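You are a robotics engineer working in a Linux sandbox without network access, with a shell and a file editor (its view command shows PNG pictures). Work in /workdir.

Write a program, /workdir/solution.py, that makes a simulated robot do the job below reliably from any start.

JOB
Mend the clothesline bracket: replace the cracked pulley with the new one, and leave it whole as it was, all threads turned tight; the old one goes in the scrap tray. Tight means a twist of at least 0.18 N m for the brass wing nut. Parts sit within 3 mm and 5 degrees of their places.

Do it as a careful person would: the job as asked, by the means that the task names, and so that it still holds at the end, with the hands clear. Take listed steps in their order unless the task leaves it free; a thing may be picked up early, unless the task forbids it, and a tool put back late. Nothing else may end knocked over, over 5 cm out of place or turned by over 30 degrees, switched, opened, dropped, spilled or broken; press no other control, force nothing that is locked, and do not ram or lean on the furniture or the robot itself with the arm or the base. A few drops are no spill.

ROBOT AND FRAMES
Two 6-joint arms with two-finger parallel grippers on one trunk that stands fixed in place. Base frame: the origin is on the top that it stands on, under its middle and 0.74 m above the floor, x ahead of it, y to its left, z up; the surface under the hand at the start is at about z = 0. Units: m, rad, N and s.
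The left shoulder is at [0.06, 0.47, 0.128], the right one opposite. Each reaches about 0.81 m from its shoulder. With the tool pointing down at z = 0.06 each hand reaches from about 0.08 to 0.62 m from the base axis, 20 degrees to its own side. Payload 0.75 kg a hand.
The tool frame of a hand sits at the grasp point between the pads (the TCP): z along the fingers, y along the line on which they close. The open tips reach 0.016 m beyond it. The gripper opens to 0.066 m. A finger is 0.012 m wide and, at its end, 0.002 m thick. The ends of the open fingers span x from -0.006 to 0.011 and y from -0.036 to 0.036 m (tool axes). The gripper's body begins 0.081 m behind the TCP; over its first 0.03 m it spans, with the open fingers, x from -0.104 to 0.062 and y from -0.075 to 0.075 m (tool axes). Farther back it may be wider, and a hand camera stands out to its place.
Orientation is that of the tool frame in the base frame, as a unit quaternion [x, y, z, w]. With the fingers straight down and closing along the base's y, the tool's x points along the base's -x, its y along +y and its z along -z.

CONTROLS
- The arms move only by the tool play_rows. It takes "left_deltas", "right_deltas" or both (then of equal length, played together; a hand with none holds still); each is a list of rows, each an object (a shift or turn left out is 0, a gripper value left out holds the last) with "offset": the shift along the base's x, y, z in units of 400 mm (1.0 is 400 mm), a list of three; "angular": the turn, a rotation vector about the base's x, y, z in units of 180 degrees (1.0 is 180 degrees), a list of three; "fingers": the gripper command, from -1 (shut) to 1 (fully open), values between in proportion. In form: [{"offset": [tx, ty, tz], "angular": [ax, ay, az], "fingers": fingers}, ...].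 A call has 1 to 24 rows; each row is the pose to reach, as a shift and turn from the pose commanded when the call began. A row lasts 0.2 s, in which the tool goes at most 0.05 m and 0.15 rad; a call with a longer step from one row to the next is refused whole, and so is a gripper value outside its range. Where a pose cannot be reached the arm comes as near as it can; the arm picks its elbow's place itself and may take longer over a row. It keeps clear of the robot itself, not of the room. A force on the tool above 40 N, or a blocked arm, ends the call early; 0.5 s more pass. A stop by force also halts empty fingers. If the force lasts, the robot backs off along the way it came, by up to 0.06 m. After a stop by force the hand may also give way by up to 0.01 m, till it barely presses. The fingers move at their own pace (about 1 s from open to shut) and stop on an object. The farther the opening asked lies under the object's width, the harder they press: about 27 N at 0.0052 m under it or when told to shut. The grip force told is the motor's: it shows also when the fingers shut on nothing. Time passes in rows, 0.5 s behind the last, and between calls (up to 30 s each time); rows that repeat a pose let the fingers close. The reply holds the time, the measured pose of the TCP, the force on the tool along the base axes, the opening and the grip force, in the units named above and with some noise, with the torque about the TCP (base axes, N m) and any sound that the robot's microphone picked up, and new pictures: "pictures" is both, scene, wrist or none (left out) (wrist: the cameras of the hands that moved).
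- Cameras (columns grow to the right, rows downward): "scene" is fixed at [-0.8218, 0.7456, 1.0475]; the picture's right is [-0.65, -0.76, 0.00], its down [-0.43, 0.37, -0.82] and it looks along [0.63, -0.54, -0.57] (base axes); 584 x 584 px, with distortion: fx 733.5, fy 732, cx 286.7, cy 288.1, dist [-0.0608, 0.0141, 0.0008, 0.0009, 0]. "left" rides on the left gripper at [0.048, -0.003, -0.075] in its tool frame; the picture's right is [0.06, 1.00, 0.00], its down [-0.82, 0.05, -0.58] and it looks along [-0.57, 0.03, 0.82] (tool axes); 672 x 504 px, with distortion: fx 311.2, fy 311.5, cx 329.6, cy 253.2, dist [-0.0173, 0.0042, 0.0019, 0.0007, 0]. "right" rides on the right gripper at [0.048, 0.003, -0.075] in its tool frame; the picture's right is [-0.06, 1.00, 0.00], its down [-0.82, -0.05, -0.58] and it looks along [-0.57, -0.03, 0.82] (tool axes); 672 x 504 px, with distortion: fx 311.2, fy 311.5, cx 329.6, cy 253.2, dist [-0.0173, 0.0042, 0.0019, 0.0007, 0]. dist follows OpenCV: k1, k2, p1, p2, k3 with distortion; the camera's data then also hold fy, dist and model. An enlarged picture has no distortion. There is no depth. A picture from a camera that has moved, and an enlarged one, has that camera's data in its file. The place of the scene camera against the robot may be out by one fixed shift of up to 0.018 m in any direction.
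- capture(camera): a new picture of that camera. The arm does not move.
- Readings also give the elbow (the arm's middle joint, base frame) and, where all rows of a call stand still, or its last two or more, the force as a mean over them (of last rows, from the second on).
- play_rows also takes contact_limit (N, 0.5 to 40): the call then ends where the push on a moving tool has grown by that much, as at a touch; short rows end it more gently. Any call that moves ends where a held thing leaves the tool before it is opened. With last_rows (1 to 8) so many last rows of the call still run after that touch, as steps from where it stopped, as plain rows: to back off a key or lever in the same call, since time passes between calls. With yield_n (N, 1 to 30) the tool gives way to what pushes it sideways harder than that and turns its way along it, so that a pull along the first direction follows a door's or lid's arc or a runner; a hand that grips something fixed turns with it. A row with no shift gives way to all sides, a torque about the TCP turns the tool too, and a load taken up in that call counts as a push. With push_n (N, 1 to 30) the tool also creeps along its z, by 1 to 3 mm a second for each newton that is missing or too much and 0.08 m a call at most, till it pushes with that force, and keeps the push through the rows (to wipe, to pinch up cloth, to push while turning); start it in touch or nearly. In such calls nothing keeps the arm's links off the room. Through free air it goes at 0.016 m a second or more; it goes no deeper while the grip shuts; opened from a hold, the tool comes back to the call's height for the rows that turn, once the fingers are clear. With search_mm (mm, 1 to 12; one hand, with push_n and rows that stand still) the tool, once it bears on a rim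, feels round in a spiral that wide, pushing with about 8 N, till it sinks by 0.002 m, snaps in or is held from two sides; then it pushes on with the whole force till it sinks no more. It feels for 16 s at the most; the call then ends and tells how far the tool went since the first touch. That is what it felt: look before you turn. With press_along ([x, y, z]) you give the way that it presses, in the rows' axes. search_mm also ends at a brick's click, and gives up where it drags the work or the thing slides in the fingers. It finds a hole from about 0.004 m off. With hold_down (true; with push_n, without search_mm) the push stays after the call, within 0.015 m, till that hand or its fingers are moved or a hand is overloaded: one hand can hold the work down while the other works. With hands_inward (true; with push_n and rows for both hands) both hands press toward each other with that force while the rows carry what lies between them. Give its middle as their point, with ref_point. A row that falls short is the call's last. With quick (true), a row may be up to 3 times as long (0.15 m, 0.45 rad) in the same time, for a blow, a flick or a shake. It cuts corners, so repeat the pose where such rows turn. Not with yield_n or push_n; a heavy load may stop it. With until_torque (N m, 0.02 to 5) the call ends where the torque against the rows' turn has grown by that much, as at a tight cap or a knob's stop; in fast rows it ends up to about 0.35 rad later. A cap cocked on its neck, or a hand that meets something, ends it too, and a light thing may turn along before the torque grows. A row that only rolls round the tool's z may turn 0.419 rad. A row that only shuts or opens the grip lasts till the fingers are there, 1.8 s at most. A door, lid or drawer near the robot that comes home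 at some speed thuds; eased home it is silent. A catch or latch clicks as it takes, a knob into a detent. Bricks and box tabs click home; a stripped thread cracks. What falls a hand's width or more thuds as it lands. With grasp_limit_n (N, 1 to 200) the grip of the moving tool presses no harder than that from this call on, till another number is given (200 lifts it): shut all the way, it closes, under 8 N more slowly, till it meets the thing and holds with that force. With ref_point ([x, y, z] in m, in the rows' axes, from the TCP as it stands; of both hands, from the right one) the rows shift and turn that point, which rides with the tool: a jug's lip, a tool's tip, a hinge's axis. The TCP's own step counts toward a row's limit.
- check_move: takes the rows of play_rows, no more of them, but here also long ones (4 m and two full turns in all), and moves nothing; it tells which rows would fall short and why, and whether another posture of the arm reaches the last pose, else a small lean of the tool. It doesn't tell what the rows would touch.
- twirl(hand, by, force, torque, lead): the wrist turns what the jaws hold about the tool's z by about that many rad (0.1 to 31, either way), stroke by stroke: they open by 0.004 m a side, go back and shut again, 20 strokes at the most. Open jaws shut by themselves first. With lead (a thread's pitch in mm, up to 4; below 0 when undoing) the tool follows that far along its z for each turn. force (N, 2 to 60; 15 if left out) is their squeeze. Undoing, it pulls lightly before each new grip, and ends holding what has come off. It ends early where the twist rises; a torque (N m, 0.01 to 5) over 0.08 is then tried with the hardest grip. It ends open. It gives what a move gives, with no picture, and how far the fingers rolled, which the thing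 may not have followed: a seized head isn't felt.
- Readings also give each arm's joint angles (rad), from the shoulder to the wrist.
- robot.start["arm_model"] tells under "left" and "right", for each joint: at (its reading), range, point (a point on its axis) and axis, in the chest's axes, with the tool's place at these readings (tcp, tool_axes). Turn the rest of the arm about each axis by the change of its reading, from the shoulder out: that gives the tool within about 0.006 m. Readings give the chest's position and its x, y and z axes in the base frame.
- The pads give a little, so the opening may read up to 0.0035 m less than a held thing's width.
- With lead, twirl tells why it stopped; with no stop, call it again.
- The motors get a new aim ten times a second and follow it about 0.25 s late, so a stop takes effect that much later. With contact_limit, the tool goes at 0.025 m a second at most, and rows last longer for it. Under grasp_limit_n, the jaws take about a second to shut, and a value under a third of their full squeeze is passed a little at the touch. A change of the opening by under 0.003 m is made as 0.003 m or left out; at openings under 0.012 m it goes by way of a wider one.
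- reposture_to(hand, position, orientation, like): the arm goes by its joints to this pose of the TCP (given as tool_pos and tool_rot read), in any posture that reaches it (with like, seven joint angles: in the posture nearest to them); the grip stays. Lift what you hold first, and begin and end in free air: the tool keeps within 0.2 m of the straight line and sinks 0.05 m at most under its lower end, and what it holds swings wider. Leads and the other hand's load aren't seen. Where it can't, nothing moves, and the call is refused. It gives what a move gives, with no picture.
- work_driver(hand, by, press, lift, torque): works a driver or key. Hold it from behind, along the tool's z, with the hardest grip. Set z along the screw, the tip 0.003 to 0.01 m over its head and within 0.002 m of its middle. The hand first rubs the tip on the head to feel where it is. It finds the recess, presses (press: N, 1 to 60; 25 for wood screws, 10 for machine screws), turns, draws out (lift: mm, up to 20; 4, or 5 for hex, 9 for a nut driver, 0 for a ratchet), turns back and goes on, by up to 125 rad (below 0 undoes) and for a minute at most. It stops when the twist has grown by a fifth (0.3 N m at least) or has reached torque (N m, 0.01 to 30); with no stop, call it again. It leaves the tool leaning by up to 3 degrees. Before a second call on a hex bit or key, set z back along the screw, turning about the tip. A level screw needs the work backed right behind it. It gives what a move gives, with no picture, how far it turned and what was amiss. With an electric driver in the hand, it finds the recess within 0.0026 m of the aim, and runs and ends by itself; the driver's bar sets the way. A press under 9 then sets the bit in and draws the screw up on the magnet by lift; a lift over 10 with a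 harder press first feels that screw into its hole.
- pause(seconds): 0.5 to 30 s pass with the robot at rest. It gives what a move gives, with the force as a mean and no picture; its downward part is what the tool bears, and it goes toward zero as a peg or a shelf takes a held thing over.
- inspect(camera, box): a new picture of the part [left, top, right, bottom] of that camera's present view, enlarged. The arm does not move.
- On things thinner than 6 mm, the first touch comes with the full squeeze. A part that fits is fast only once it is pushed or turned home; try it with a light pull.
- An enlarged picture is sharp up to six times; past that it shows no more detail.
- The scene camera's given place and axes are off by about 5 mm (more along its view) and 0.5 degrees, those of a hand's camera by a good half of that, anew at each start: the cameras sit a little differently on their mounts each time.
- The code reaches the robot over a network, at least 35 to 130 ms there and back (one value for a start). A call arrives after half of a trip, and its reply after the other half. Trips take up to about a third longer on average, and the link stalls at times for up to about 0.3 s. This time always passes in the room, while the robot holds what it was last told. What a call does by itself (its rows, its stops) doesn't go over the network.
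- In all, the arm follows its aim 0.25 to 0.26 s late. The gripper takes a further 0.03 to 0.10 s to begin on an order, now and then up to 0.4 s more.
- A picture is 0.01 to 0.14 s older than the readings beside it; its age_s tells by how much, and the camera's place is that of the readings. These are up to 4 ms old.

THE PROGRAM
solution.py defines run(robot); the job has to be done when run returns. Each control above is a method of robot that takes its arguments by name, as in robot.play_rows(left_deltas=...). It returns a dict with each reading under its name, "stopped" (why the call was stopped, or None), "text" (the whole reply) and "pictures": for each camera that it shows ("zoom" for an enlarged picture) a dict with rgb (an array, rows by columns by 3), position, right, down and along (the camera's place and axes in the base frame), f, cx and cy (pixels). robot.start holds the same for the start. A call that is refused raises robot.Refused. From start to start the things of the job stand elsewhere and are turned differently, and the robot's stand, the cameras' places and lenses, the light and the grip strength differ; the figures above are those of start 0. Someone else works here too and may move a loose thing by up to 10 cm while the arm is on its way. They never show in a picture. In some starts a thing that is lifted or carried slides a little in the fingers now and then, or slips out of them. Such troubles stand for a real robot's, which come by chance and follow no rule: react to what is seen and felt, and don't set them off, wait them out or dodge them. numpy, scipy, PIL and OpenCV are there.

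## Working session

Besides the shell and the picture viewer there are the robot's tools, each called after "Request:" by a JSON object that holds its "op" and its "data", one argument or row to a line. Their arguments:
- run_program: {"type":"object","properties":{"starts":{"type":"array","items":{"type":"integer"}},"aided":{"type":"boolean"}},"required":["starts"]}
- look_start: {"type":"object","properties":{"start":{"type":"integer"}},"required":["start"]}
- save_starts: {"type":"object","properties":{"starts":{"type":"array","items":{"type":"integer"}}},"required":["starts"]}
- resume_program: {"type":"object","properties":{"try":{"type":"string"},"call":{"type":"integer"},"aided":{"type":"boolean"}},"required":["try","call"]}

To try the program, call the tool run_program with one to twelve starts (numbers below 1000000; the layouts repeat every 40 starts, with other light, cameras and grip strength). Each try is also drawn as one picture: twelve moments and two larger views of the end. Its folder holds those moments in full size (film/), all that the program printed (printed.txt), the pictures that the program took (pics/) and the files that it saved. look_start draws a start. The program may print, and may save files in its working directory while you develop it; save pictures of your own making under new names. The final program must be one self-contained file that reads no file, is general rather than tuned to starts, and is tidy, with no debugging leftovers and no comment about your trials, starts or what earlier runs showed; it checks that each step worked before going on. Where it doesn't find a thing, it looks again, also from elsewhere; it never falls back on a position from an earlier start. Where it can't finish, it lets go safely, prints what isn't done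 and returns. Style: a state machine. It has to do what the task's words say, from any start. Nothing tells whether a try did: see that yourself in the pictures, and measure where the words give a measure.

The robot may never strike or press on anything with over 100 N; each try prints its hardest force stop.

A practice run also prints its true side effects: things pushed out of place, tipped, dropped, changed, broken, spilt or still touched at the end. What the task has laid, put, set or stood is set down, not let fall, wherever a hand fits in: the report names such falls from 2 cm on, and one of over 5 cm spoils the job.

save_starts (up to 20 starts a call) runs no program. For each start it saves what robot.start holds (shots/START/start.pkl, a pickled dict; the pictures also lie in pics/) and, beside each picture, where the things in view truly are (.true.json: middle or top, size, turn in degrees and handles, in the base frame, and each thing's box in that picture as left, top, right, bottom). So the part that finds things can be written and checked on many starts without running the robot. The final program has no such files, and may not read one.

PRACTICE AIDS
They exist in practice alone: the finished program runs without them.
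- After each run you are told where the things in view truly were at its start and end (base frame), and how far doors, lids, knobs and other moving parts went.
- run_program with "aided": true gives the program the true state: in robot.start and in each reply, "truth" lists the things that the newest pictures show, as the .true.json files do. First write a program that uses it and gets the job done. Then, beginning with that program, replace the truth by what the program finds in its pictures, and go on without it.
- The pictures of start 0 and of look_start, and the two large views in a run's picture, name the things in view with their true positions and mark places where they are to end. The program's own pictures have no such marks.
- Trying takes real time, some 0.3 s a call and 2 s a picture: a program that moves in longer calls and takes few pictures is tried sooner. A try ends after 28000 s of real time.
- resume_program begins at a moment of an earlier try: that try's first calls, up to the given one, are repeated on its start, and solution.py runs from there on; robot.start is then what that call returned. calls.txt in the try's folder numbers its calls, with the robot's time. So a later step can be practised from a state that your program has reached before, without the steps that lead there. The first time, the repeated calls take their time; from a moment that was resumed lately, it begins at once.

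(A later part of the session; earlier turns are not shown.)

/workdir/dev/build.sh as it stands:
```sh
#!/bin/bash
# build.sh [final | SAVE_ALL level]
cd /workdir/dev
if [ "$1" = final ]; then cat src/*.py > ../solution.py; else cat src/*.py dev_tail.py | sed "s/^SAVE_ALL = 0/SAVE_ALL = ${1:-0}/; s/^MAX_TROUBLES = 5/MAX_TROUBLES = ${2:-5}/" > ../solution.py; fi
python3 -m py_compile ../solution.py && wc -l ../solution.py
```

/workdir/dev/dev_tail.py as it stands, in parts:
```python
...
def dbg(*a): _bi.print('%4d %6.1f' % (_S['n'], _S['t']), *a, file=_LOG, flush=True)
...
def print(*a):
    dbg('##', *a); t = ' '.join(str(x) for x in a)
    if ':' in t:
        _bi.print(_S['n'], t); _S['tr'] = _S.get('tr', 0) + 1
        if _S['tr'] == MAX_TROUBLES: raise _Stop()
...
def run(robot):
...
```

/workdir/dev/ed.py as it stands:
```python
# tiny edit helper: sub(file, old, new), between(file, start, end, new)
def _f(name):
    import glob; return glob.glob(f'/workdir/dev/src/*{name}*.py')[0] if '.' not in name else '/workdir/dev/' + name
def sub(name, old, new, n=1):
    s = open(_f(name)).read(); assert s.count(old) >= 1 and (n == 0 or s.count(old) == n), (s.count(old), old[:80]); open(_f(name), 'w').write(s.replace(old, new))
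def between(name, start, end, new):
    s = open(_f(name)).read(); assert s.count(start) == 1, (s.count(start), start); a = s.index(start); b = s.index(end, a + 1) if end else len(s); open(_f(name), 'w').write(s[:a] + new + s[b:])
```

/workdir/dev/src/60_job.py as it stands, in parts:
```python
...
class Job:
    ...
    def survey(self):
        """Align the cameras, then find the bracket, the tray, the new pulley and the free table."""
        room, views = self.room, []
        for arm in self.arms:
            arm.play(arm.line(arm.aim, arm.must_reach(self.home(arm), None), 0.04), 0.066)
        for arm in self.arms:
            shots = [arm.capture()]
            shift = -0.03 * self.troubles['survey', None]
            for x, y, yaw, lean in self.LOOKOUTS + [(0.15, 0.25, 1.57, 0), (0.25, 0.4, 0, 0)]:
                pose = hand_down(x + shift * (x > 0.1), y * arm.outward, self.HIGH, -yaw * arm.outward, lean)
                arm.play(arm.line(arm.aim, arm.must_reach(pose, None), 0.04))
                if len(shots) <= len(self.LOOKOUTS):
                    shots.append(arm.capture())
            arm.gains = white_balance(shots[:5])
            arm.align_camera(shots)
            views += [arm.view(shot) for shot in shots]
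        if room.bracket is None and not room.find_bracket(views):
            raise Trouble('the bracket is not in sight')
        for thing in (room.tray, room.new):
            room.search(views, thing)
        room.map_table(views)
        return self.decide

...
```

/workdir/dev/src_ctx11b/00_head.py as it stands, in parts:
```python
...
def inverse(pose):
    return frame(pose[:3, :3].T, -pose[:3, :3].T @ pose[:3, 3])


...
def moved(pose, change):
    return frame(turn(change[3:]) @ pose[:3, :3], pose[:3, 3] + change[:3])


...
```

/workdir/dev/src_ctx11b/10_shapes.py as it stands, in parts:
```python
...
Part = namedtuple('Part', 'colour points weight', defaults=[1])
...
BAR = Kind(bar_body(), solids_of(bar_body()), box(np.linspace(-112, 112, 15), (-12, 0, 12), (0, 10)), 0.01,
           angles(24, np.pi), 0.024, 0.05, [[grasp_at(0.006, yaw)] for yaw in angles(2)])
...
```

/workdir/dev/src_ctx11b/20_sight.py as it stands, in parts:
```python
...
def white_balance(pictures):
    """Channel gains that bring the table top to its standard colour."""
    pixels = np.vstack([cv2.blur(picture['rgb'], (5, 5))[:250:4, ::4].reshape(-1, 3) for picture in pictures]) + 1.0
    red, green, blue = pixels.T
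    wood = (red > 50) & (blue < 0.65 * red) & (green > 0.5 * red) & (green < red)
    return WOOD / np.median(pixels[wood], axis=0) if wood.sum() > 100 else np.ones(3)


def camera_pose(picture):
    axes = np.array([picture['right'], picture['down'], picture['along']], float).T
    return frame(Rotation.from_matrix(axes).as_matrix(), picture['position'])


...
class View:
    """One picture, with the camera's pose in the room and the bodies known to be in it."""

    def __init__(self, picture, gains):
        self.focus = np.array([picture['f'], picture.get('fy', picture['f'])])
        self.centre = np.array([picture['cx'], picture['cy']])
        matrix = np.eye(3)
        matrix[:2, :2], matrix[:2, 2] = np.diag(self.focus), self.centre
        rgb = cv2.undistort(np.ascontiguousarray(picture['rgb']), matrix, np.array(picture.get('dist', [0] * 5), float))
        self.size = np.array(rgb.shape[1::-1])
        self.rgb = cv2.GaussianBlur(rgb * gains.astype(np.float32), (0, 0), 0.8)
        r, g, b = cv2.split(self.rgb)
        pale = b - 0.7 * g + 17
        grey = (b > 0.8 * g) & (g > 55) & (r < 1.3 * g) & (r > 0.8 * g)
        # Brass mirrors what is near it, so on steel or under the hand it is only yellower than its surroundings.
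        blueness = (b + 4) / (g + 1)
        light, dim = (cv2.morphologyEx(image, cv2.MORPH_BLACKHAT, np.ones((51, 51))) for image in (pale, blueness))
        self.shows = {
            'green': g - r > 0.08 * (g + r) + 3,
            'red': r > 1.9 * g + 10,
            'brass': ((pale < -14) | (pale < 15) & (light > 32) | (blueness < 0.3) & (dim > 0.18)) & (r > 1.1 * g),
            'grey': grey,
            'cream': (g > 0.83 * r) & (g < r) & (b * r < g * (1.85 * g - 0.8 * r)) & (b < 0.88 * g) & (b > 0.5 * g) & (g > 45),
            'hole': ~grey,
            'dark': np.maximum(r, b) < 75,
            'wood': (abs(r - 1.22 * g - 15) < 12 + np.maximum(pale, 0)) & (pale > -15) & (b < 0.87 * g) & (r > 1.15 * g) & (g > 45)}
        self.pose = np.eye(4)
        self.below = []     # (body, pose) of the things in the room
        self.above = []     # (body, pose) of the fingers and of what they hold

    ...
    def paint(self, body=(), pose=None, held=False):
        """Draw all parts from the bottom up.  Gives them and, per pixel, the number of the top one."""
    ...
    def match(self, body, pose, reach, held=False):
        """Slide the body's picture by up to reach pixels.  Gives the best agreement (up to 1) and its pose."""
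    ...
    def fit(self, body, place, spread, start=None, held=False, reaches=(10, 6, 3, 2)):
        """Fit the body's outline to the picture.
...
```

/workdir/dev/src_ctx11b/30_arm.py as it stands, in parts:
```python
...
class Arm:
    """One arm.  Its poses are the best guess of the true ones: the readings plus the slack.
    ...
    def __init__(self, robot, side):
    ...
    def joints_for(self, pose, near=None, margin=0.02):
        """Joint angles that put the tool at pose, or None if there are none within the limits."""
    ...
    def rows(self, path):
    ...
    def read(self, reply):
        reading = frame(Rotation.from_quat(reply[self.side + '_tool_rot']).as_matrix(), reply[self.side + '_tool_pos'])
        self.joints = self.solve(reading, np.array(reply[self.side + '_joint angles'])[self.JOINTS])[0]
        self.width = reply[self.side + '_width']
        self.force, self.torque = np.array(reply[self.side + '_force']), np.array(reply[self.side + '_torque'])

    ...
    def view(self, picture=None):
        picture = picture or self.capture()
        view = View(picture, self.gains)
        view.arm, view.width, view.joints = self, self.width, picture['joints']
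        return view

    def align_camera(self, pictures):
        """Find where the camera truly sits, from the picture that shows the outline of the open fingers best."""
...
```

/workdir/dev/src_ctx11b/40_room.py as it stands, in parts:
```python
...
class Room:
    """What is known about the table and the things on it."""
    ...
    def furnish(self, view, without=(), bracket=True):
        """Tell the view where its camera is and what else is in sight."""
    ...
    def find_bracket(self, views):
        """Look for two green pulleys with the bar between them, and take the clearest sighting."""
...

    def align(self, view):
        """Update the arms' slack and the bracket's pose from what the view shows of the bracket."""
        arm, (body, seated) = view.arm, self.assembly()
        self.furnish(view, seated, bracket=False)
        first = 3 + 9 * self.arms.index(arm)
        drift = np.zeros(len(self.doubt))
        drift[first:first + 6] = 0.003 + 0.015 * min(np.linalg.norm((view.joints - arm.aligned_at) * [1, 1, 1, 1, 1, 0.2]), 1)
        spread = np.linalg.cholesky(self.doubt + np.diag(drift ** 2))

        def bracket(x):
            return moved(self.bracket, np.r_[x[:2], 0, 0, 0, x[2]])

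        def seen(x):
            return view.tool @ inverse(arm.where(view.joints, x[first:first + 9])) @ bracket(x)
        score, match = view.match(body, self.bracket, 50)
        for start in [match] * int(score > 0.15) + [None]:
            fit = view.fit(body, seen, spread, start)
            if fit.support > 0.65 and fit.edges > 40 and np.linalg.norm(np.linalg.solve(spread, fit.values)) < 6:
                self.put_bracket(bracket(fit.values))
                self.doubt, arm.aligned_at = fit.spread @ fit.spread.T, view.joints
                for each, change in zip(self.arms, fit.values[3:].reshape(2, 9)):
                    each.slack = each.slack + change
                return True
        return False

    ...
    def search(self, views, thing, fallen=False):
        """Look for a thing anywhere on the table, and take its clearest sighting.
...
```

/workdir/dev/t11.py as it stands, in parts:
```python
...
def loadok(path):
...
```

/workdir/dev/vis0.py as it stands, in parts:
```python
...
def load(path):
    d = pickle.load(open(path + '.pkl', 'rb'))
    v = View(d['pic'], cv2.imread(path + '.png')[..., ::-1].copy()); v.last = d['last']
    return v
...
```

```bash
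cd /workdir/dev; sed -n 36,60p dev_tail.py | cut -c1-250; cat > t31.py <<'E'
from tv import *
import re, os
from multiprocessing import Pool
def one(run):
    out = {}
    txt = open(run + '/dbg.txt').read().splitlines()
    want = []
    for l in txt:
        m = re.match(r'\s*(\d+)\s+[\d.]+\s+(follow|hold) (cracked pulley|keeper bar) (True|False) \[(.*?)\]', l)
        if m: want.append((int(m[1]), m[2], m[3], m[4], m[5]))
    res = {'cracked pulley': [], 'keeper bar': []}; sup = []
    seen = Counter()
    for n, what, name, ok, s in want:
        if seen[name] >= 10: continue
        f = f'{run}/v{n:04d}_{what}' + ('' if ok == 'True' else '_FAIL')
        if not os.path.exists(f + '.pkl'): continue
        seen[name] += 1
        d = pickle.load(open(f + '.pkl', 'rb'))
        im = cv2.imread(f + '.jpg')[..., ::-1].copy()
        v = View(dict(rgb=im, f=311.2, fy=311.5, cx=329.6, cy=253.2), d['gains']); v.pose, v.tool = d['pose'], d['tool']
        P = lambda b: [Part(*p) for p in b]
        v.below = [(P(b), w) for b, w in d['below']]; v.above = [(P(b), w) for b, w in d['above']]
        strokes, numbers = v.paint(P(d['body']), d['where'], d['held'])
        col = 'cream' if name == 'cracked pulley' else 'grey'
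        own = [k for k, s_ in enumerate(strokes) if s_.own and s_.part.colour == col]
        if not own: continue
        mask = cv2.erode(np.isin(numbers, own).view(np.uint8), np.ones((9, 9))) > 0
        if mask.sum() < 100: continue
        px = v.rgb[mask]; px = px[px[:, 1] >= np.median(px[:, 1])]
        r, g, b = px.T
        res[name].append((np.median(g / r), np.median(b / g)))
        if name == 'cracked pulley': sup.append(max(float(x) for x in re.findall(r"'([\d.]+)/", s)))
        gains = d['gains']
    if not res['cracked pulley'] or not res['keeper bar']: return None
    c, g = np.array(res['cracked pulley']), np.array(res['keeper bar'])
    return (c[:, 1].max(), f"{run[-12:]} wb {gains[2]/gains[1]:.2f} cream g/r {c[:,0].min():.2f}-{c[:,0].max():.2f} b/g {c[:,1].min():.2f}-{c[:,1].max():.2f} | grey g/r {g[:,0].min():.2f}-{g[:,0].max():.2f} b/g {g[:,1].min():.2f}-{g[:,1].max():.2f} | support min {min(sup):.2f}")
runs = [r for r in sorted(glob.glob('/workdir/runs/0[45]*')) if os.path.exists(r + '/dbg.txt')]
def safe(r):
    try: return one(r)
    except Exception as e: return None
with Pool(4) as p: rows = [x for x in p.map(safe, runs) if x]
rows.sort()
print(len(rows))
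for _, s in rows[:8] + rows[len(rows)//2-2:len(rows)//2+2] + rows[-14:]: print(s)
E
time python3 t31.py
```

```text
    key = {'wing nut': 'brass wing nut', 'new pulley': 'pulley'}.get(th.name, th.name)
    T = [t for t in _S['truth'] or [] if t['name'] == key and 'centre' in t]
    if not T or pose is None: return ''
    t = min(T, key=lambda t: np.linalg.norm(t['centre'] - pose[:3, 3])); c = apply(pose, UP * th.kind.height / 2)
    return 'TRUE %s y%d t%d err %s' % (_mm(t['centre']), t['yaw'], t['tilt'], _mm(c - t['centre']))
def _p(pose): return 'None' if pose is None else '%s y%.0f t%.1f' % (_mm(pose[:3, 3]), np.degrees(yaw_of(pose)), np.degrees(tilt_of(pose) if tilt_of(pose) < 2.2 else tilt_of(pose) - np.pi))
def _save(view, body, pose, held, tag, ok):
    if not hasattr(view, 'pic') or (ok and not _os.environ.get('ALL') and not SAVE_ALL): return
    pic = view.pic; K = np.eye(3); K[:2, :2] = np.diag(view.focus); K[:2, 2] = view.centre
    name = 'v%04d_%s%s' % (view.n, tag, '' if ok else '_FAIL')
    im = cv2.undistort(np.ascontiguousarray(pic['rgb']), K, np.array(pic['dist'], float))[..., ::-1].copy()
    for c, P, p, n in view.outline(body, pose, held):
        for a, b in zip(p, view.edges(c.colour, p, n, 2)): cv2.circle(im, (int(round(a[0])), int(round(a[1]))), 0, (255, 255, 0) if abs(b) < 1.2 else (255, 0, 255), -1)
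    cv2.imwrite(name + '.jpg', im, [1, 92])
    _pk.dump(dict(pic=pic if not ok else None, gains=view.arm.gains, pose=view.pose, tool=view.tool, below=[([tuple(p) for p in b], w) for b, w in view.below], above=[([tuple(p) for p in b], w) for b, w in view.above], body=[tuple(p) for p in body], 
def _wrap(cls, name):
    def deco(g):
        f = getattr(cls, name); raw = cls.__dict__[name]
        h = lambda *a, **k: g(f, *a, **k)
        h.__name__ = name
        setattr(cls, name, staticmethod(h) if isinstance(raw, staticmethod) else h)
    return deco
@_wrap(Arm, 'view')
def _(f, s, picture=None):
    v = f(s, picture); v.pic = picture or _S['pic']; v.n = _S['n']; return v
84
040_start262 wb 0.91 cream g/r 0.86-0.89 b/g 0.60-0.71 | grey g/r 0.94-0.96 b/g 0.89-0.91 | support min 0.84
050_start382 wb 0.92 cream g/r 0.86-0.89 b/g 0.59-0.71 | grey g/r 0.94-0.95 b/g 0.90-0.92 | support min 0.86
048_start342 wb 0.90 cream g/r 0.85-0.89 b/g 0.62-0.73 | grey g/r 0.94-0.95 b/g 0.92-0.93 | support min 0.75
043_start306 wb 0.93 cream g/r 0.87-0.89 b/g 0.68-0.73 | grey g/r 0.96-0.97 b/g 0.92-0.93 | support min 0.87
041_start295 wb 0.96 cream g/r 0.88-0.89 b/g 0.69-0.73 | grey g/r 0.95-0.96 b/g 0.91-0.92 | support min 0.90
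041_start302 wb 0.97 cream g/r 0.85-0.89 b/g 0.60-0.73 | grey g/r 0.95-0.96 b/g 0.93-0.95 | support min 0.71
040_start252 wb 0.89 cream g/r 0.88-0.90 b/g 0.67-0.73 | grey g/r 0.95-0.95 b/g 0.91-0.93 | support min 0.90
042_start284 wb 0.94 cream g/r 0.86-0.89 b/g 0.68-0.73 | grey g/r 0.95-0.95 b/g 0.92-0.94 | support min 0.73
050_start357 wb 1.04 cream g/r 0.87-0.90 b/g 0.66-0.78 | grey g/r 0.96-0.97 b/g 0.99-1.00 | support min 0.90
043_start310 wb 1.04 cream g/r 0.86-0.90 b/g 0.63-0.78 | grey g/r 0.96-0.96 b/g 1.00-1.00 | support min 0.80
048_start350 wb 1.05 cream g/r 0.86-0.91 b/g 0.65-0.78 | grey g/r 0.95-0.95 b/g 1.00-1.00 | support min 0.83
048_start347 wb 0.94 cream g/r 0.88-0.91 b/g 0.70-0.78 | grey g/r 0.95-0.96 b/g 0.98-1.01 | support min 0.84
041_start264 wb 1.10 cream g/r 0.87-0.90 b/g 0.69-0.82 | grey g/r 0.96-0.97 b/g 1.07-1.09 | support min 0.85
042_start273 wb 1.16 cream g/r 0.86-0.91 b/g 0.65-0.83 | grey g/r 0.95-0.96 b/g 1.08-1.09 | support min 0.91
040_start261 wb 1.09 cream g/r 0.90-0.91 b/g 0.81-0.83 | grey g/r 0.96-0.97 b/g 1.07-1.10 | support min 0.93
040_start258 wb 1.08 cream g/r 0.90-0.90 b/g 0.82-0.83 | grey g/r 0.95-0.97 b/g 1.02-1.04 | support min 0.92
042_start275 wb 1.12 cream g/r 0.86-0.91 b/g 0.69-0.83 | grey g/r 0.95-0.97 b/g 1.02-1.05 | support min 0.89
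040_start251 wb 1.13 cream g/r 0.90-0.90 b/g 0.82-0.83 | grey g/r 0.97-0.98 b/g 1.08-1.09 | support min 0.90
043_start336 wb 1.12 cream g/r 0.91-0.91 b/g 0.82-0.84 | grey g/r 0.95-0.97 b/g 1.06-1.08 | support min 0.96
042_start269 wb 1.12 cream g/r 0.91-0.91 b/g 0.82-0.84 | grey g/r 0.96-0.99 b/g 1.04-1.11 | support min 0.96
042_start279 wb 1.17 cream g/r 0.90-0.91 b/g 0.83-0.85 | grey g/r 0.96-0.97 b/g 1.05-1.07 | support min 0.93
044_start315 wb 1.18 cream g/r 0.85-0.90 b/g 0.66-0.85 | grey g/r 0.95-0.96 b/g 1.09-1.12 | support min 0.88
044_start319 wb 1.18 cream g/r 0.90-0.91 b/g 0.82-0.85 | grey g/r 0.97-0.98 b/g 1.10-1.12 | support min 0.95
041_start263 wb 1.25 cream g/r 0.87-0.92 b/g 0.71-0.86 | grey g/r 0.96-0.97 b/g 1.07-1.09 | support min 0.83
040_start260 wb 1.22 cream g/r 0.85-0.91 b/g 0.66-0.87 | grey g/r 0.95-0.96 b/g 1.10-1.14 | support min 0.83
050_start362 wb 1.19 cream g/r 0.91-0.92 b/g 0.86-0.88 | grey g/r 0.96-0.98 b/g 1.08-1.12 | support min 0.34
real	0m30.381s
user	0m54.269s
sys	0m2.079s
```

```bash
cd /workdir/dev; grep -n "gains" src/*.py; grep -n "'grey'" src/10_shapes.py; python3 - <<'E'
from ed import sub
sub('sight', "    def __init__(self, picture, gains):\n", "    def __init__(self, picture, gains, tint=1.0):\n")
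sub('sight', "        pale = b - 0.7 * g + 17\n", "        pale, true_b = b - 0.7 * g + 17, b / tint\n")
sub('sight', """            'cream': (g > 0.83 * r) & (g < r) & (b * r < g * (1.85 * g - 0.8 * r)) & (b < 0.88 * g) & (b > 0.5 * g) & (g > 45),
""", """            'cream': (g > 0.83 * r) & (g < r) & (g > 45) & (true_b > 0.5 * g) & (true_b < 0.88 * g)
                     & (true_b * r < g * (1.85 * g - 0.8 * r)),
""")
sub('room', '''    def align(self, view):
''', '''    def steel_tint(self, views):
        """How much too blue the bar shows, as it does where the colours were balanced on a yellower table."""
        pixels = []
        for view in views:
            self.furnish(view, [self.bar])
            strokes, numbers = view.paint(BAR.body, self.bar.pose)
            on_bar = np.array([stroke.own for stroke in strokes] + [False])[numbers]
            pixels.append(view.rgb[on_bar & view.shows['grey']])
        _, green, blue = np.vstack(pixels).T
        return np.clip(np.median(blue / green), 1, 1.12) if len(green) else 1.0

    def align(self, view):
''')
sub('job', """        for thing in (room.tray, room.new):
            room.search(views, thing)
""", """        tint = room.steel_tint(views)
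        for arm in self.arms:
            arm.tint = tint
        for thing in (room.tray, room.new):
            room.search(views, thing)
""")
E
sed -n 1,60p src/30_arm.py
```

```text
src/20_sight.py:12:    """Channel gains that bring the table top to its standard colour."""
src/20_sight.py:32:    def __init__(self, picture, gains):
src/20_sight.py:39:        self.rgb = cv2.GaussianBlur(rgb * gains.astype(np.float32), (0, 0), 0.8)
src/30_arm.py:32:        self.mount, self.gains = self.listed_mount, np.ones(3)
src/30_arm.py:211:        view = View(picture, self.gains)
src/30_arm.py:219:            view = View(picture, self.gains)
src/40_room.py:14:        """How far the fingers that hold it lean against its own upright."""
src/60_job.py:50:            arm.gains = white_balance(shots[:5])
33:    return [Part(None, box((-112, 112), (-12, 12), (0, 9.9))), Part('grey', box((-112, 112), (-12.25, 12.25), (10,)))] + holes
44:    parts = [Part(None, box((-163, 184), (-12.5, 12.5), (31, 55))), Part('grey', box((-160, 184), (-11, 11), (56,)), 0),
# ---------------------------------------------------------------- arms

class Trouble(Exception):
    """A step did not go as planned."""


class Arm:
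    """One arm.  Its poses are the best guess of the true ones: the readings plus the slack.

    The slack is six joint offsets and a shift of the base; sightings of the bracket update it.
    """

    JOINTS = [0, 1, 3, 4, 5, 6]
    SHAKE = np.array([1, 1.5, -1.3, 1, 1, 1]) * 0.014

    def __init__(self, robot, side):
        self.robot, self.side = robot, side
        model, chest = robot.start['arm_model'][side], np.array(robot.start['chest position'])
        self.rest = np.array(model['at'])[self.JOINTS]
        self.limits = np.array(model['range'])[self.JOINTS]
        self.pivots = np.array(model['point'])[self.JOINTS] + chest
        self.axes = np.array(model['axis'])[self.JOINTS]
        self.axes /= np.linalg.norm(self.axes, axis=1, keepdims=True)
        self.rest_pose = frame(Rotation.from_matrix(np.array(model['tool_axes']).T).as_matrix(), model['tcp'] + chest)
        self.shoulder = self.pivots[1]
        self.outward = np.sign(self.shoulder[1])
        self.slack, self.aligned_at = np.zeros(9), self.rest
        self.load = None
        self.read(robot.start)
        self.aim = self.joints
        self.listed_mount = inverse(self.chain(self.joints)[0]) @ camera_pose(robot.start['pictures'][side])
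        self.mount, self.gains = self.listed_mount, np.ones(3)

    def chain(self, joints):
        """The tool's pose as the robot would read it, and its Jacobian."""
        pose, pivots, axes = np.eye(4), np.empty((6, 3)), np.empty((6, 3))
        for k, (pivot, axis, angle) in enumerate(zip(self.pivots, self.axes, joints - self.rest)):
            pivots[k], axes[k], rotation = apply(pose, pivot), pose[:3, :3] @ axis, turn(axis * angle)
            pose = pose @ frame(rotation, pivot - rotation @ pivot)
        pose = pose @ self.rest_pose
        return pose, np.vstack([np.cross(axes, pose[:3, 3] - pivots).T, axes.T])

    def solve(self, goal, joints):
        """Joint angles near the given ones at which the tool reads goal, and what is left over."""
        for _ in range(25):
            pose, jacobian = self.chain(joints)
            error = gap(goal, pose)
            if abs(error).max() < 1e-5:
                break
            step = np.linalg.solve(jacobian.T @ jacobian + 1e-6 * np.eye(6), jacobian.T @ error)
            joints = joints + step * min(1, 0.5 / abs(step).max())
        return joints, abs(error).max()

    def where(self, joints, change=0.0):
        slack = self.slack + change
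        return shifted(self.chain(joints + slack[:6])[0], slack[6:])

    @property
    def pose(self):
        return self.where(self.joints)
```

```bash
cd /workdir/dev; python3 - <<'E'
from ed import sub
sub('arm', "        self.mount, self.gains = self.listed_mount, np.ones(3)\n", "        self.mount, self.gains, self.tint = self.listed_mount, np.ones(3), 1.0\n")
E
sed -n 205,222p src/30_arm.py; head -30 t21.py | cut -c1-200; ls ../runs/050_start362/pics | head -8; ls ../runs/050_start362/pics | wc -l; head -20 ../runs/050_start362/dbg.txt | cut -c1-160; head -5 ../runs/050_start362/calls.txt | cut -c1-300
```

```text
    def capture(self):
        """A picture with the arm's own readings, which the camera's listed place may miss by millimetres."""
        return dict(self.robot.capture(camera=self.side)['pictures'][self.side], joints=self.joints)

    def view(self, picture=None):
        picture = picture or self.capture()
        view = View(picture, self.gains)
        view.arm, view.width, view.joints = self, self.width, picture['joints']
        return view

    def align_camera(self, pictures):
        """Find where the camera truly sits, from the picture that shows the outline of the open fingers best."""
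        body, mount, fits = fingers_body(self.width), self.listed_mount, []
        for picture in pictures:
            view = View(picture, self.gains)
            view.pose = mount
            fits.append(view.fit(body, lambda x: mount @ inverse(moved(mount, x)), np.diag([0.003] * 3 + [0.005] * 3),
                                 view.match(body, np.eye(4), 40, True)[1], True, (28, 20, 12, 8, 4, 2, 2)))
# bar on the table: follow from displaced guesses.  t21.py SRC_DIR
import sys, os
src = sys.argv[1]
exec(open('/workdir/dev/t11.py').read().split("if __name__")[0].replace("exec(open('/workdir/dev/tv.py').read())", "exec(open('/workdir/dev/tv.py').read().replace('/src/', '/%s/'))" % src))
import re
from multiprocessing import Pool
cv2.setNumThreads(1)
R = []
for f in sorted(glob.glob('/workdir/runs/0[34][0-9]_start*/dbg.txt')):
    run = f.split('/')[-2]
    if run[:3] < '035' or run == '042_start296': continue
    for l in open(f):
        m = re.search(r'follow keeper bar True .*?\] \[(.*?)\] y.* d \[(.*?)\]', l)
        if m and eval(m[1])[2] < 20 and np.linalg.norm(eval(m[2])[:2]) < 8:
            p = '%s/v%04d_follow' % (run, int(l.split()[0]))
            if os.path.exists(f'/workdir/runs/{p}.pkl'): R.append(p)
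R = R[::int(sys.argv[2]) if len(sys.argv) > 2 else 1]
def one(k):
    v, body, where, held, d = loadok(R[k]); rng = np.random.default_rng(k); out = []
    room = Room([]); room.furnish = lambda *a, **k: None; room.bracket = [w for b, w in v.below if len(b) == len(BRACKET.body)][0]
    for o in room.things: o.place = None
    th = room.bar
    for j in range(3):
        # the thing is truly where it shows; the guess is off
        a, r = rng.uniform(0, 7), rng.uniform(0.04, 0.1) * (j > 0)
        th.pose, th.place = where @ at(r * np.cos(a) if j == 1 else r * np.sign(np.cos(a)), r * np.sin(a) * (j == 1), 0, rng.uniform(-0.3, 0.3) * (j == 1)), 'table'
        t = time.time(); ok = room.follow(v, th) or room.search([v], th, False)
        out.append((apart(th.pose, where) if ok else np.nan, time.time() - t))
    return out
with Pool() as p: res = np.array(p.map(one, range(len(R)), 1))
000_left.json
000_left.png
000_right.json
000_right.png
000_scene.json
000_scene.png
003_left.json
003_left.png
424
  36   48.7    align left False ['0.00/0'] [0.0, 0.0, 0.0] [0.0, 0.0, 0.0]
  36   48.7    align left False ['0.00/0'] [0.0, 0.0, 0.0] [0.0, 0.0, 0.0]
  36   48.7    align left False ['0.00/0'] [0.0, 0.0, 0.0] [0.0, 0.0, 0.0]
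  36   48.7    align left True ['0.88/124'] [0.3, -12.5, 7.6] [-0.3, 0.8, 5.4]
  36   48.7    align left True ['0.85/138'] [6.3, 4.0, 1.0] [0.3, 0.2, 0.0]
  36   48.7    align left True ['0.89/111'] [7.0, -0.3, 0.0] [0.3, 0.2, -0.2]
  36   48.7    align left False ['1.00/16'] [0.0, 0.0, 0.0] [0.0, 0.0, 0.0]
  36   48.7    align left False ['0.00/0'] [0.0, 0.0, 0.0] [0.0, 0.0, 0.0]
  36   48.7    align right True ['0.95/97'] [4.1, 8.0, 5.3] [1.9, -0.9, 0.6]
  36   48.7    align right False ['0.00/0'] [0.0, 0.0, 0.0] [0.0, 0.0, 0.0]
  36   48.7    align right True ['0.93/123'] [-0.2, -7.7, -2.8] [-0.5, 0.0, -0.4]
  36   48.7    align right True ['0.91/221'] [-0.4, -1.4, -1.4] [0.6, 0.1, -0.0]
  36   48.7    align right True ['0.90/158'] [2.0, -1.6, -0.8] [0.3, 0.3, -0.2]
  36   48.7    align right True ['0.95/141'] [-0.2, 0.1, 1.3] [0.1, 0.6, 0.1]
  36   48.7    align right False ['0.00/0'] [0.0, 0.0, 0.0] [0.0, 0.0, 0.0]
  36   48.7    align right False ['0.00/0'] [0.0, 0.0, 0.0] [0.0, 0.0, 0.0]
  36   48.7   search scrap tray True table 1.00/37 [237.3, 198.9, -2.0] y93 t0.0 
  36   48.7   search new pulley True table 0.00/0 [177.6, -380.6, 0.0] y-1 t0.0 
  36   48.7 ## unscrew wing nut
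  37   48.7  plan strokes right 2.72 [200.5, -195.5, 108.0] y-174 t0.0 [0. 0. 1.] 0.4s
1 2.4 s play_rows
2 4.2 s play_rows
3 4.3 s capture
4 6.1 s play_rows
5 6.2 s capture
```

```bash
cd /workdir/dev; python3 - <<'E'
from ed import sub
sub('arm', """        view = View(picture, self.gains)
        view.arm,""", """        view = View(picture, self.gains, self.tint)
        view.arm,""")
E
cat ../runs/050_start362/pics/003_left.json | tr -d ' \n' | cut -c1-700; echo; ls /workdir/shots | head -3; sed -n 60,100p src/30_arm.py; cat t11.py | head -20 | cut -c1-220
```

```text
{"position":[0.202,0.3965,0.3837],"right":[-0.0641,0.9979,-0.0127],"down":[0.8135,0.0596,0.5786],"along":[0.5781,0.0267,-0.8155],"f":311.2,"cx":329.6,"cy":253.2,"fy":311.5,"dist":[-0.0173,0.0042,0.0019,0.0007,0],"model":"radial","age_s":0.043}

0
1
10
        return self.where(self.joints)

    def joints_for(self, pose, near=None, margin=0.02):
        """Joint angles that put the tool at pose, or None if there are none within the limits."""
        seed = (self.rest if near is None else near).copy()
        seed[2] = max(seed[2], 0.3)
        if near is None:
            old, new = (np.arctan2(*(p[:3, 3] - self.shoulder)[1::-1]) for p in (self.rest_pose, pose))
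            seed[0] += wrap(new - old) * self.axes[0, 2]
            now, jacobian = self.chain(seed)
            seed[5] += wrap(yaw_of(pose) - yaw_of(now)) * np.sign(jacobian[5, 5])
        joints, error = self.solve(shifted(pose, -self.slack[6:]), seed + self.slack[:6])
        joints = joints - self.slack[:6]
        if near is None:
            joints[5] = wrap(joints[5])
        within = (joints > self.limits[:, 0] + margin).all() and (joints < self.limits[:, 1] - margin).all()
        return joints if error < 1e-4 and within else None

    def must_reach(self, pose, near):
        joints = self.joints_for(pose, near)
        if joints is None:
            raise Trouble(f'the {self.side} hand cannot reach {pose[:3, 3].round(3)}')
        return joints

    def strain(self, pose):
        """How awkward the pose is for this arm: 0 at an easy reach, 1 when stretched or folded."""
        reach = np.linalg.norm(pose[:3, 3] - 0.2 * pose[:3, 2] - self.shoulder)
        return ((reach - 0.38) / 0.19) ** 4 if reach < 0.585 else np.inf

    def between(self, start, end, step):
        """Poses on the straight line between two postures, each with joint angles close to it."""
        a, b = self.where(start)[:3, 3], self.where(end)[:3, 3]
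        turning = sum(np.linalg.norm(gap(self.where(start + (end - start) * (k + 1) / 4),
                                         self.where(start + (end - start) * k / 4))[3:]) for k in range(4))
        count = int(max(np.linalg.norm(b - a) / step, turning / 0.11)) + 1
        for share in np.arange(1, count + 1) / count:
            joints = start + share * (end - start)
            yield frame(self.where(joints)[:3, :3], a + share * (b - a)), joints

    def line(self, start, end, step):
        return [self.solve(shifted(pose, -self.slack[6:]), joints + self.slack[:6])[0] - self.slack[:6]
# replay ok follow pkls (picture from pics/): t11.py run/vNNNN_follow ...
exec(open('/workdir/dev/tv.py').read())
import os
def loadok(path):
    d = pickle.load(open(f'/workdir/runs/{path}.pkl', 'rb'))
    if d['pic'] is None:
        run, name = path.split('/'); n = int(name[1:5])
        caps = [int(l.split()[0]) for l in open(f'/workdir/runs/{run}/calls.txt') if l.strip().endswith('capture')]
        fs = sorted((f for f in glob.glob(f'/workdir/runs/{run}/pics/*.json') if not os.path.basename(f).startswith('000_') and 'true' not in f), key=lambda f: int(os.path.basename(f).split('_')[0]))
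        f = fs[caps.index(n)]
        pic = json.load(open(f)); pic['rgb'] = cv2.imread(f[:-5] + '.png')[..., ::-1].copy(); d['pic'] = pic
    v = View(d['pic'], d['gains']); v.pose, v.tool = d['pose'], d['tool']
    P = lambda b: [Part(*p) for p in b]
    v.below = [(P(b), w) for b, w in d['below']]; v.above = [(P(b), w) for b, w in d['above']]; v.pic = d['pic']
    return v, P(d['body']), d['where'], d['held'], d
if __name__ == '__main__':
    for name, guess in (('v0379_follow', at(0.327, 0.1976, 0, np.radians(94))), ('v0389_follow', at(0.3248, 0.1984, 0, np.radians(94))), ('v0394_follow', at(0.3365, 0.2131, -0.01, np.radians(97)))):
        v, body, where, held, d = loadok('030_start237/' + name)
        print(name, np.array(v.pic['position']), v.pose[:3, 3])
        for yaw in (0, np.pi / 2):
```

```bash
cd /workdir/dev; cat > t32.py <<'E'
# survey replay -> tint; then old-pulley fits with and without tint
exec(open('/workdir/dev/t11.py').read().split("if __name__")[0])
import re, types
from multiprocessing import Pool
cv2.setNumThreads(1)
START = pickle.load(open('/workdir/shots/0/start.pkl', 'rb'))
def pic_of(f):
    p = json.load(open(f)); p['rgb'] = cv2.imread(f[:-5] + '.png')[..., ::-1].copy(); return p
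def one(run):
    robot = types.SimpleNamespace(start=START)
    arms = [Arm(robot, 'left'), Arm(robot, 'right')]; room = Room(arms); views = []
    fs = sorted((f for f in glob.glob(f'/workdir/runs/{run}/pics/*.json') if not os.path.basename(f).startswith('000_') and 'true' not in f), key=lambda f: int(os.path.basename(f).split('_')[0]))[:16]
    for arm, part in zip(arms, (fs[:8], fs[8:])):
        shots = [pic_of(f) for f in part]
        for s in shots:
            s['joints'] = arm.joints_for(camera_pose(s) @ inverse(arm.listed_mount), None, -1)
        arm.gains = white_balance(shots[:5]); arm.align_camera(shots); views += [arm.view(s) for s in shots]
    if not room.find_bracket(views): return run, None
    tint = room.steel_tint(views)
    sup = []
    for l in open(f'/workdir/runs/{run}/dbg.txt'):
        m = re.match(r'\s*(\d+)\s+[\d.]+\s+(follow|hold) cracked pulley (True|False)', l)
        if not m or len(sup) > 12: continue
        p = f'{run}/v{int(m[1]):04d}_{m[2]}' + ('' if m[3] == 'True' else '_FAIL')
        if not os.path.exists(f'/workdir/runs/{p}.pkl'): continue
        v, body, where, held, d = loadok(p); row = []
        for t in (1.0, tint):
            w = View(v.pic, d['gains'], t); w.pose, w.tool, w.below, w.above = v.pose, v.tool, v.below, v.above
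            f = w.fit(body, lambda x: moved(where, x), np.diag((0.01, 0.01, 0.004, 0.02, 0.02, 0.001)), None, held)
            row.append(f.support)
        sup.append(row)
    sup = np.array(sup)
    return run, f"tint {tint:.3f} n {len(sup)} min {sup.min(0)} mean {sup.mean(0)} worst change {(sup[:,1]-sup[:,0]).min():.2f}"
def safe(r):
    try: return one(r)
    except Exception as e: return r, repr(e)
runs = '050_start362 040_start260 041_start263 044_start319 044_start315 042_start279 042_start269 043_start336 040_start251 042_start275 041_start264 050_start357 043_start310 048_start350 050_start382 048_start342'.split()
with Pool(4) as p:
    for r in p.map(safe, runs, 1): print(*r)
E
time python3 t32.py
```

```text
050_start362 tint 1.101 n 13 min [0. 0.] mean [0.4702 0.7112] worst change -0.22
040_start260 tint 1.074 n 7 min [0.8395 0.8148] mean [0.9215 0.9248] worst change -0.05
041_start263 tint 1.046 n 7 min [0.8748 0.8317] mean [0.8973 0.8872] worst change -0.04
044_start319 tint 1.091 n 8 min [0.9495 0.9127] mean [0.9636 0.9565] worst change -0.06
044_start315 tint 1.067 n 7 min [0.871  0.8304] mean [0.9434 0.948 ] worst change -0.12
042_start279 tint 1.050 n 8 min [0.9236 0.8912] mean [0.9597 0.9487] worst change -0.07
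042_start269 tint 1.047 n 7 min [0.9617 0.9617] mean [0.9771 0.977 ] worst change -0.01
043_start336 tint 1.050 n 7 min [0.961  0.9566] mean [0.975 0.973] worst change -0.01
040_start251 tint 1.056 n 8 min [0.9035 0.9259] mean [0.9427 0.9567] worst change -0.01
042_start275 tint 1.013 n 7 min [0.8922 0.8922] mean [0.958  0.9584] worst change -0.01
041_start264 tint 1.010 n 7 min [0.8555 0.8487] mean [0.9155 0.9125] worst change -0.01
050_start357 tint 1.000 n 7 min [0.903 0.903] mean [0.9587 0.9587] worst change 0.00
043_start310 tint 1.000 n 7 min [0.7793 0.7793] mean [0.8796 0.8796] worst change 0.00
048_start350 tint 1.000 n 8 min [0.8064 0.8064] mean [0.8782 0.8782] worst change 0.00
050_start382 tint 1.000 n 7 min [0.8589 0.8589] mean [0.8848 0.8848] worst change 0.00
048_start342 tint 1.000 n 7 min [0.7415 0.7415] mean [0.8377 0.8377] worst change 0.00
real	1m18.874s
user	2m34.245s
sys	0m1.466s
```

```bash
cd /workdir/dev; python3 - <<'E'
from ed import sub
sub('room', "np.clip(np.median(blue / green), 1, 1.12)", "np.clip(np.median(blue / green) - 0.04, 1, 1.1)")
E
sed -i "s/^runs = .*/runs = '050_start362 040_start260 044_start319 044_start315'.split()/; s/    return run, f\"tint/    print(run, sup.round(2).tolist())\n    return run, f\"tint/" t32.py; python3 t32.py
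```

```text
040_start260 [[0.87, 0.96], [0.95, 0.94], [0.97, 0.97], [0.96, 0.97], [0.84, 0.84], [0.96, 0.97], [0.9, 0.93]]
044_start319 [[0.95, 0.95], [0.97, 0.94], [0.98, 0.96], [0.96, 0.95], [0.96, 0.96], [0.98, 0.98], [0.95, 0.98], [0.96, 0.97]]
044_start315 [[0.87, 1.0], [0.95, 0.96], [0.94, 0.95], [0.95, 0.96], [0.95, 0.94], [0.98, 0.98], [0.96, 0.97]]
050_start362 [[0.77, 0.94], [0.79, 0.98], [0.9, 0.94], [0.88, 0.95], [0.68, 0.98], [0.31, 0.97], [0.27, 0.94], [0.28, 0.67], [0.45, 0.34], [0.0, 0.0], [0.1, 0.29], [0.23, 0.84], [0.47, 0.25]]
050_start362 tint 1.061 n 13 min [0. 0.] mean [0.4702 0.6999] worst change -0.22
040_start260 tint 1.034 n 7 min [0.8395 0.8395] mean [0.9215 0.9396] worst change -0.02
044_start319 tint 1.051 n 8 min [0.9495 0.9444] mean [0.9636 0.9629] worst change -0.02
044_start315 tint 1.027 n 7 min [0.871  0.9357] mean [0.9434 0.9657] worst change -0.01
```

```bash
cd /workdir/dev; cp -r src src_ctx12a; ./build.sh final; cp ../solution.py final_051.py; wc -l ../solution.py; python3 -c "import ast;ast.parse(open('/workdir/solution.py').read())"; python3 -m pyflakes ../solution.py 2>&1 | head; awk 'length>132' ../solution.py | wc -l; grep -n -i 'open(\|truth\|debug\|pickle\|start [0-9]\|trial\|imwrite' ../solution.py; head -40 ../solution.py
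```

```text
1738 ../solution.py
1738 ../solution.py
python3.13: No module named pyflakes
0
"""Mend the clothesline bracket: swap its cracked pulley for the new one.

The hand cameras are aligned on their own fingers and the arms on the bracket.  Every
loose thing is followed by fitting its shape to the pictures.  A state machine (Job)
picks the next step from what is known about the things and checks each step by sight.
Lengths are in metres, except in the shape tables, which are in millimetres.
"""
import contextlib
import itertools
from collections import Counter, namedtuple

import cv2
import numpy as np
from scipy import ndimage
from scipy.spatial import ConvexHull
from scipy.spatial.transform import Rotation

# ---------------------------------------------------------------- poses

UP = np.array([0.0, 0.0, 1.0])


def turn(vector):
    return cv2.Rodrigues(np.asarray(vector, float))[0]


def frame(rotation, position):
    pose = np.eye(4)
    pose[:3, :3], pose[:3, 3] = rotation, position
    return pose


def at(x=0.0, y=0.0, z=0.0, yaw=0.0):
    return frame(turn([0, 0, yaw]), [x, y, z])


def turned(x=0.0, y=0.0, z=0.0):
    return frame(turn([x, y, z]), [0, 0, 0])
```

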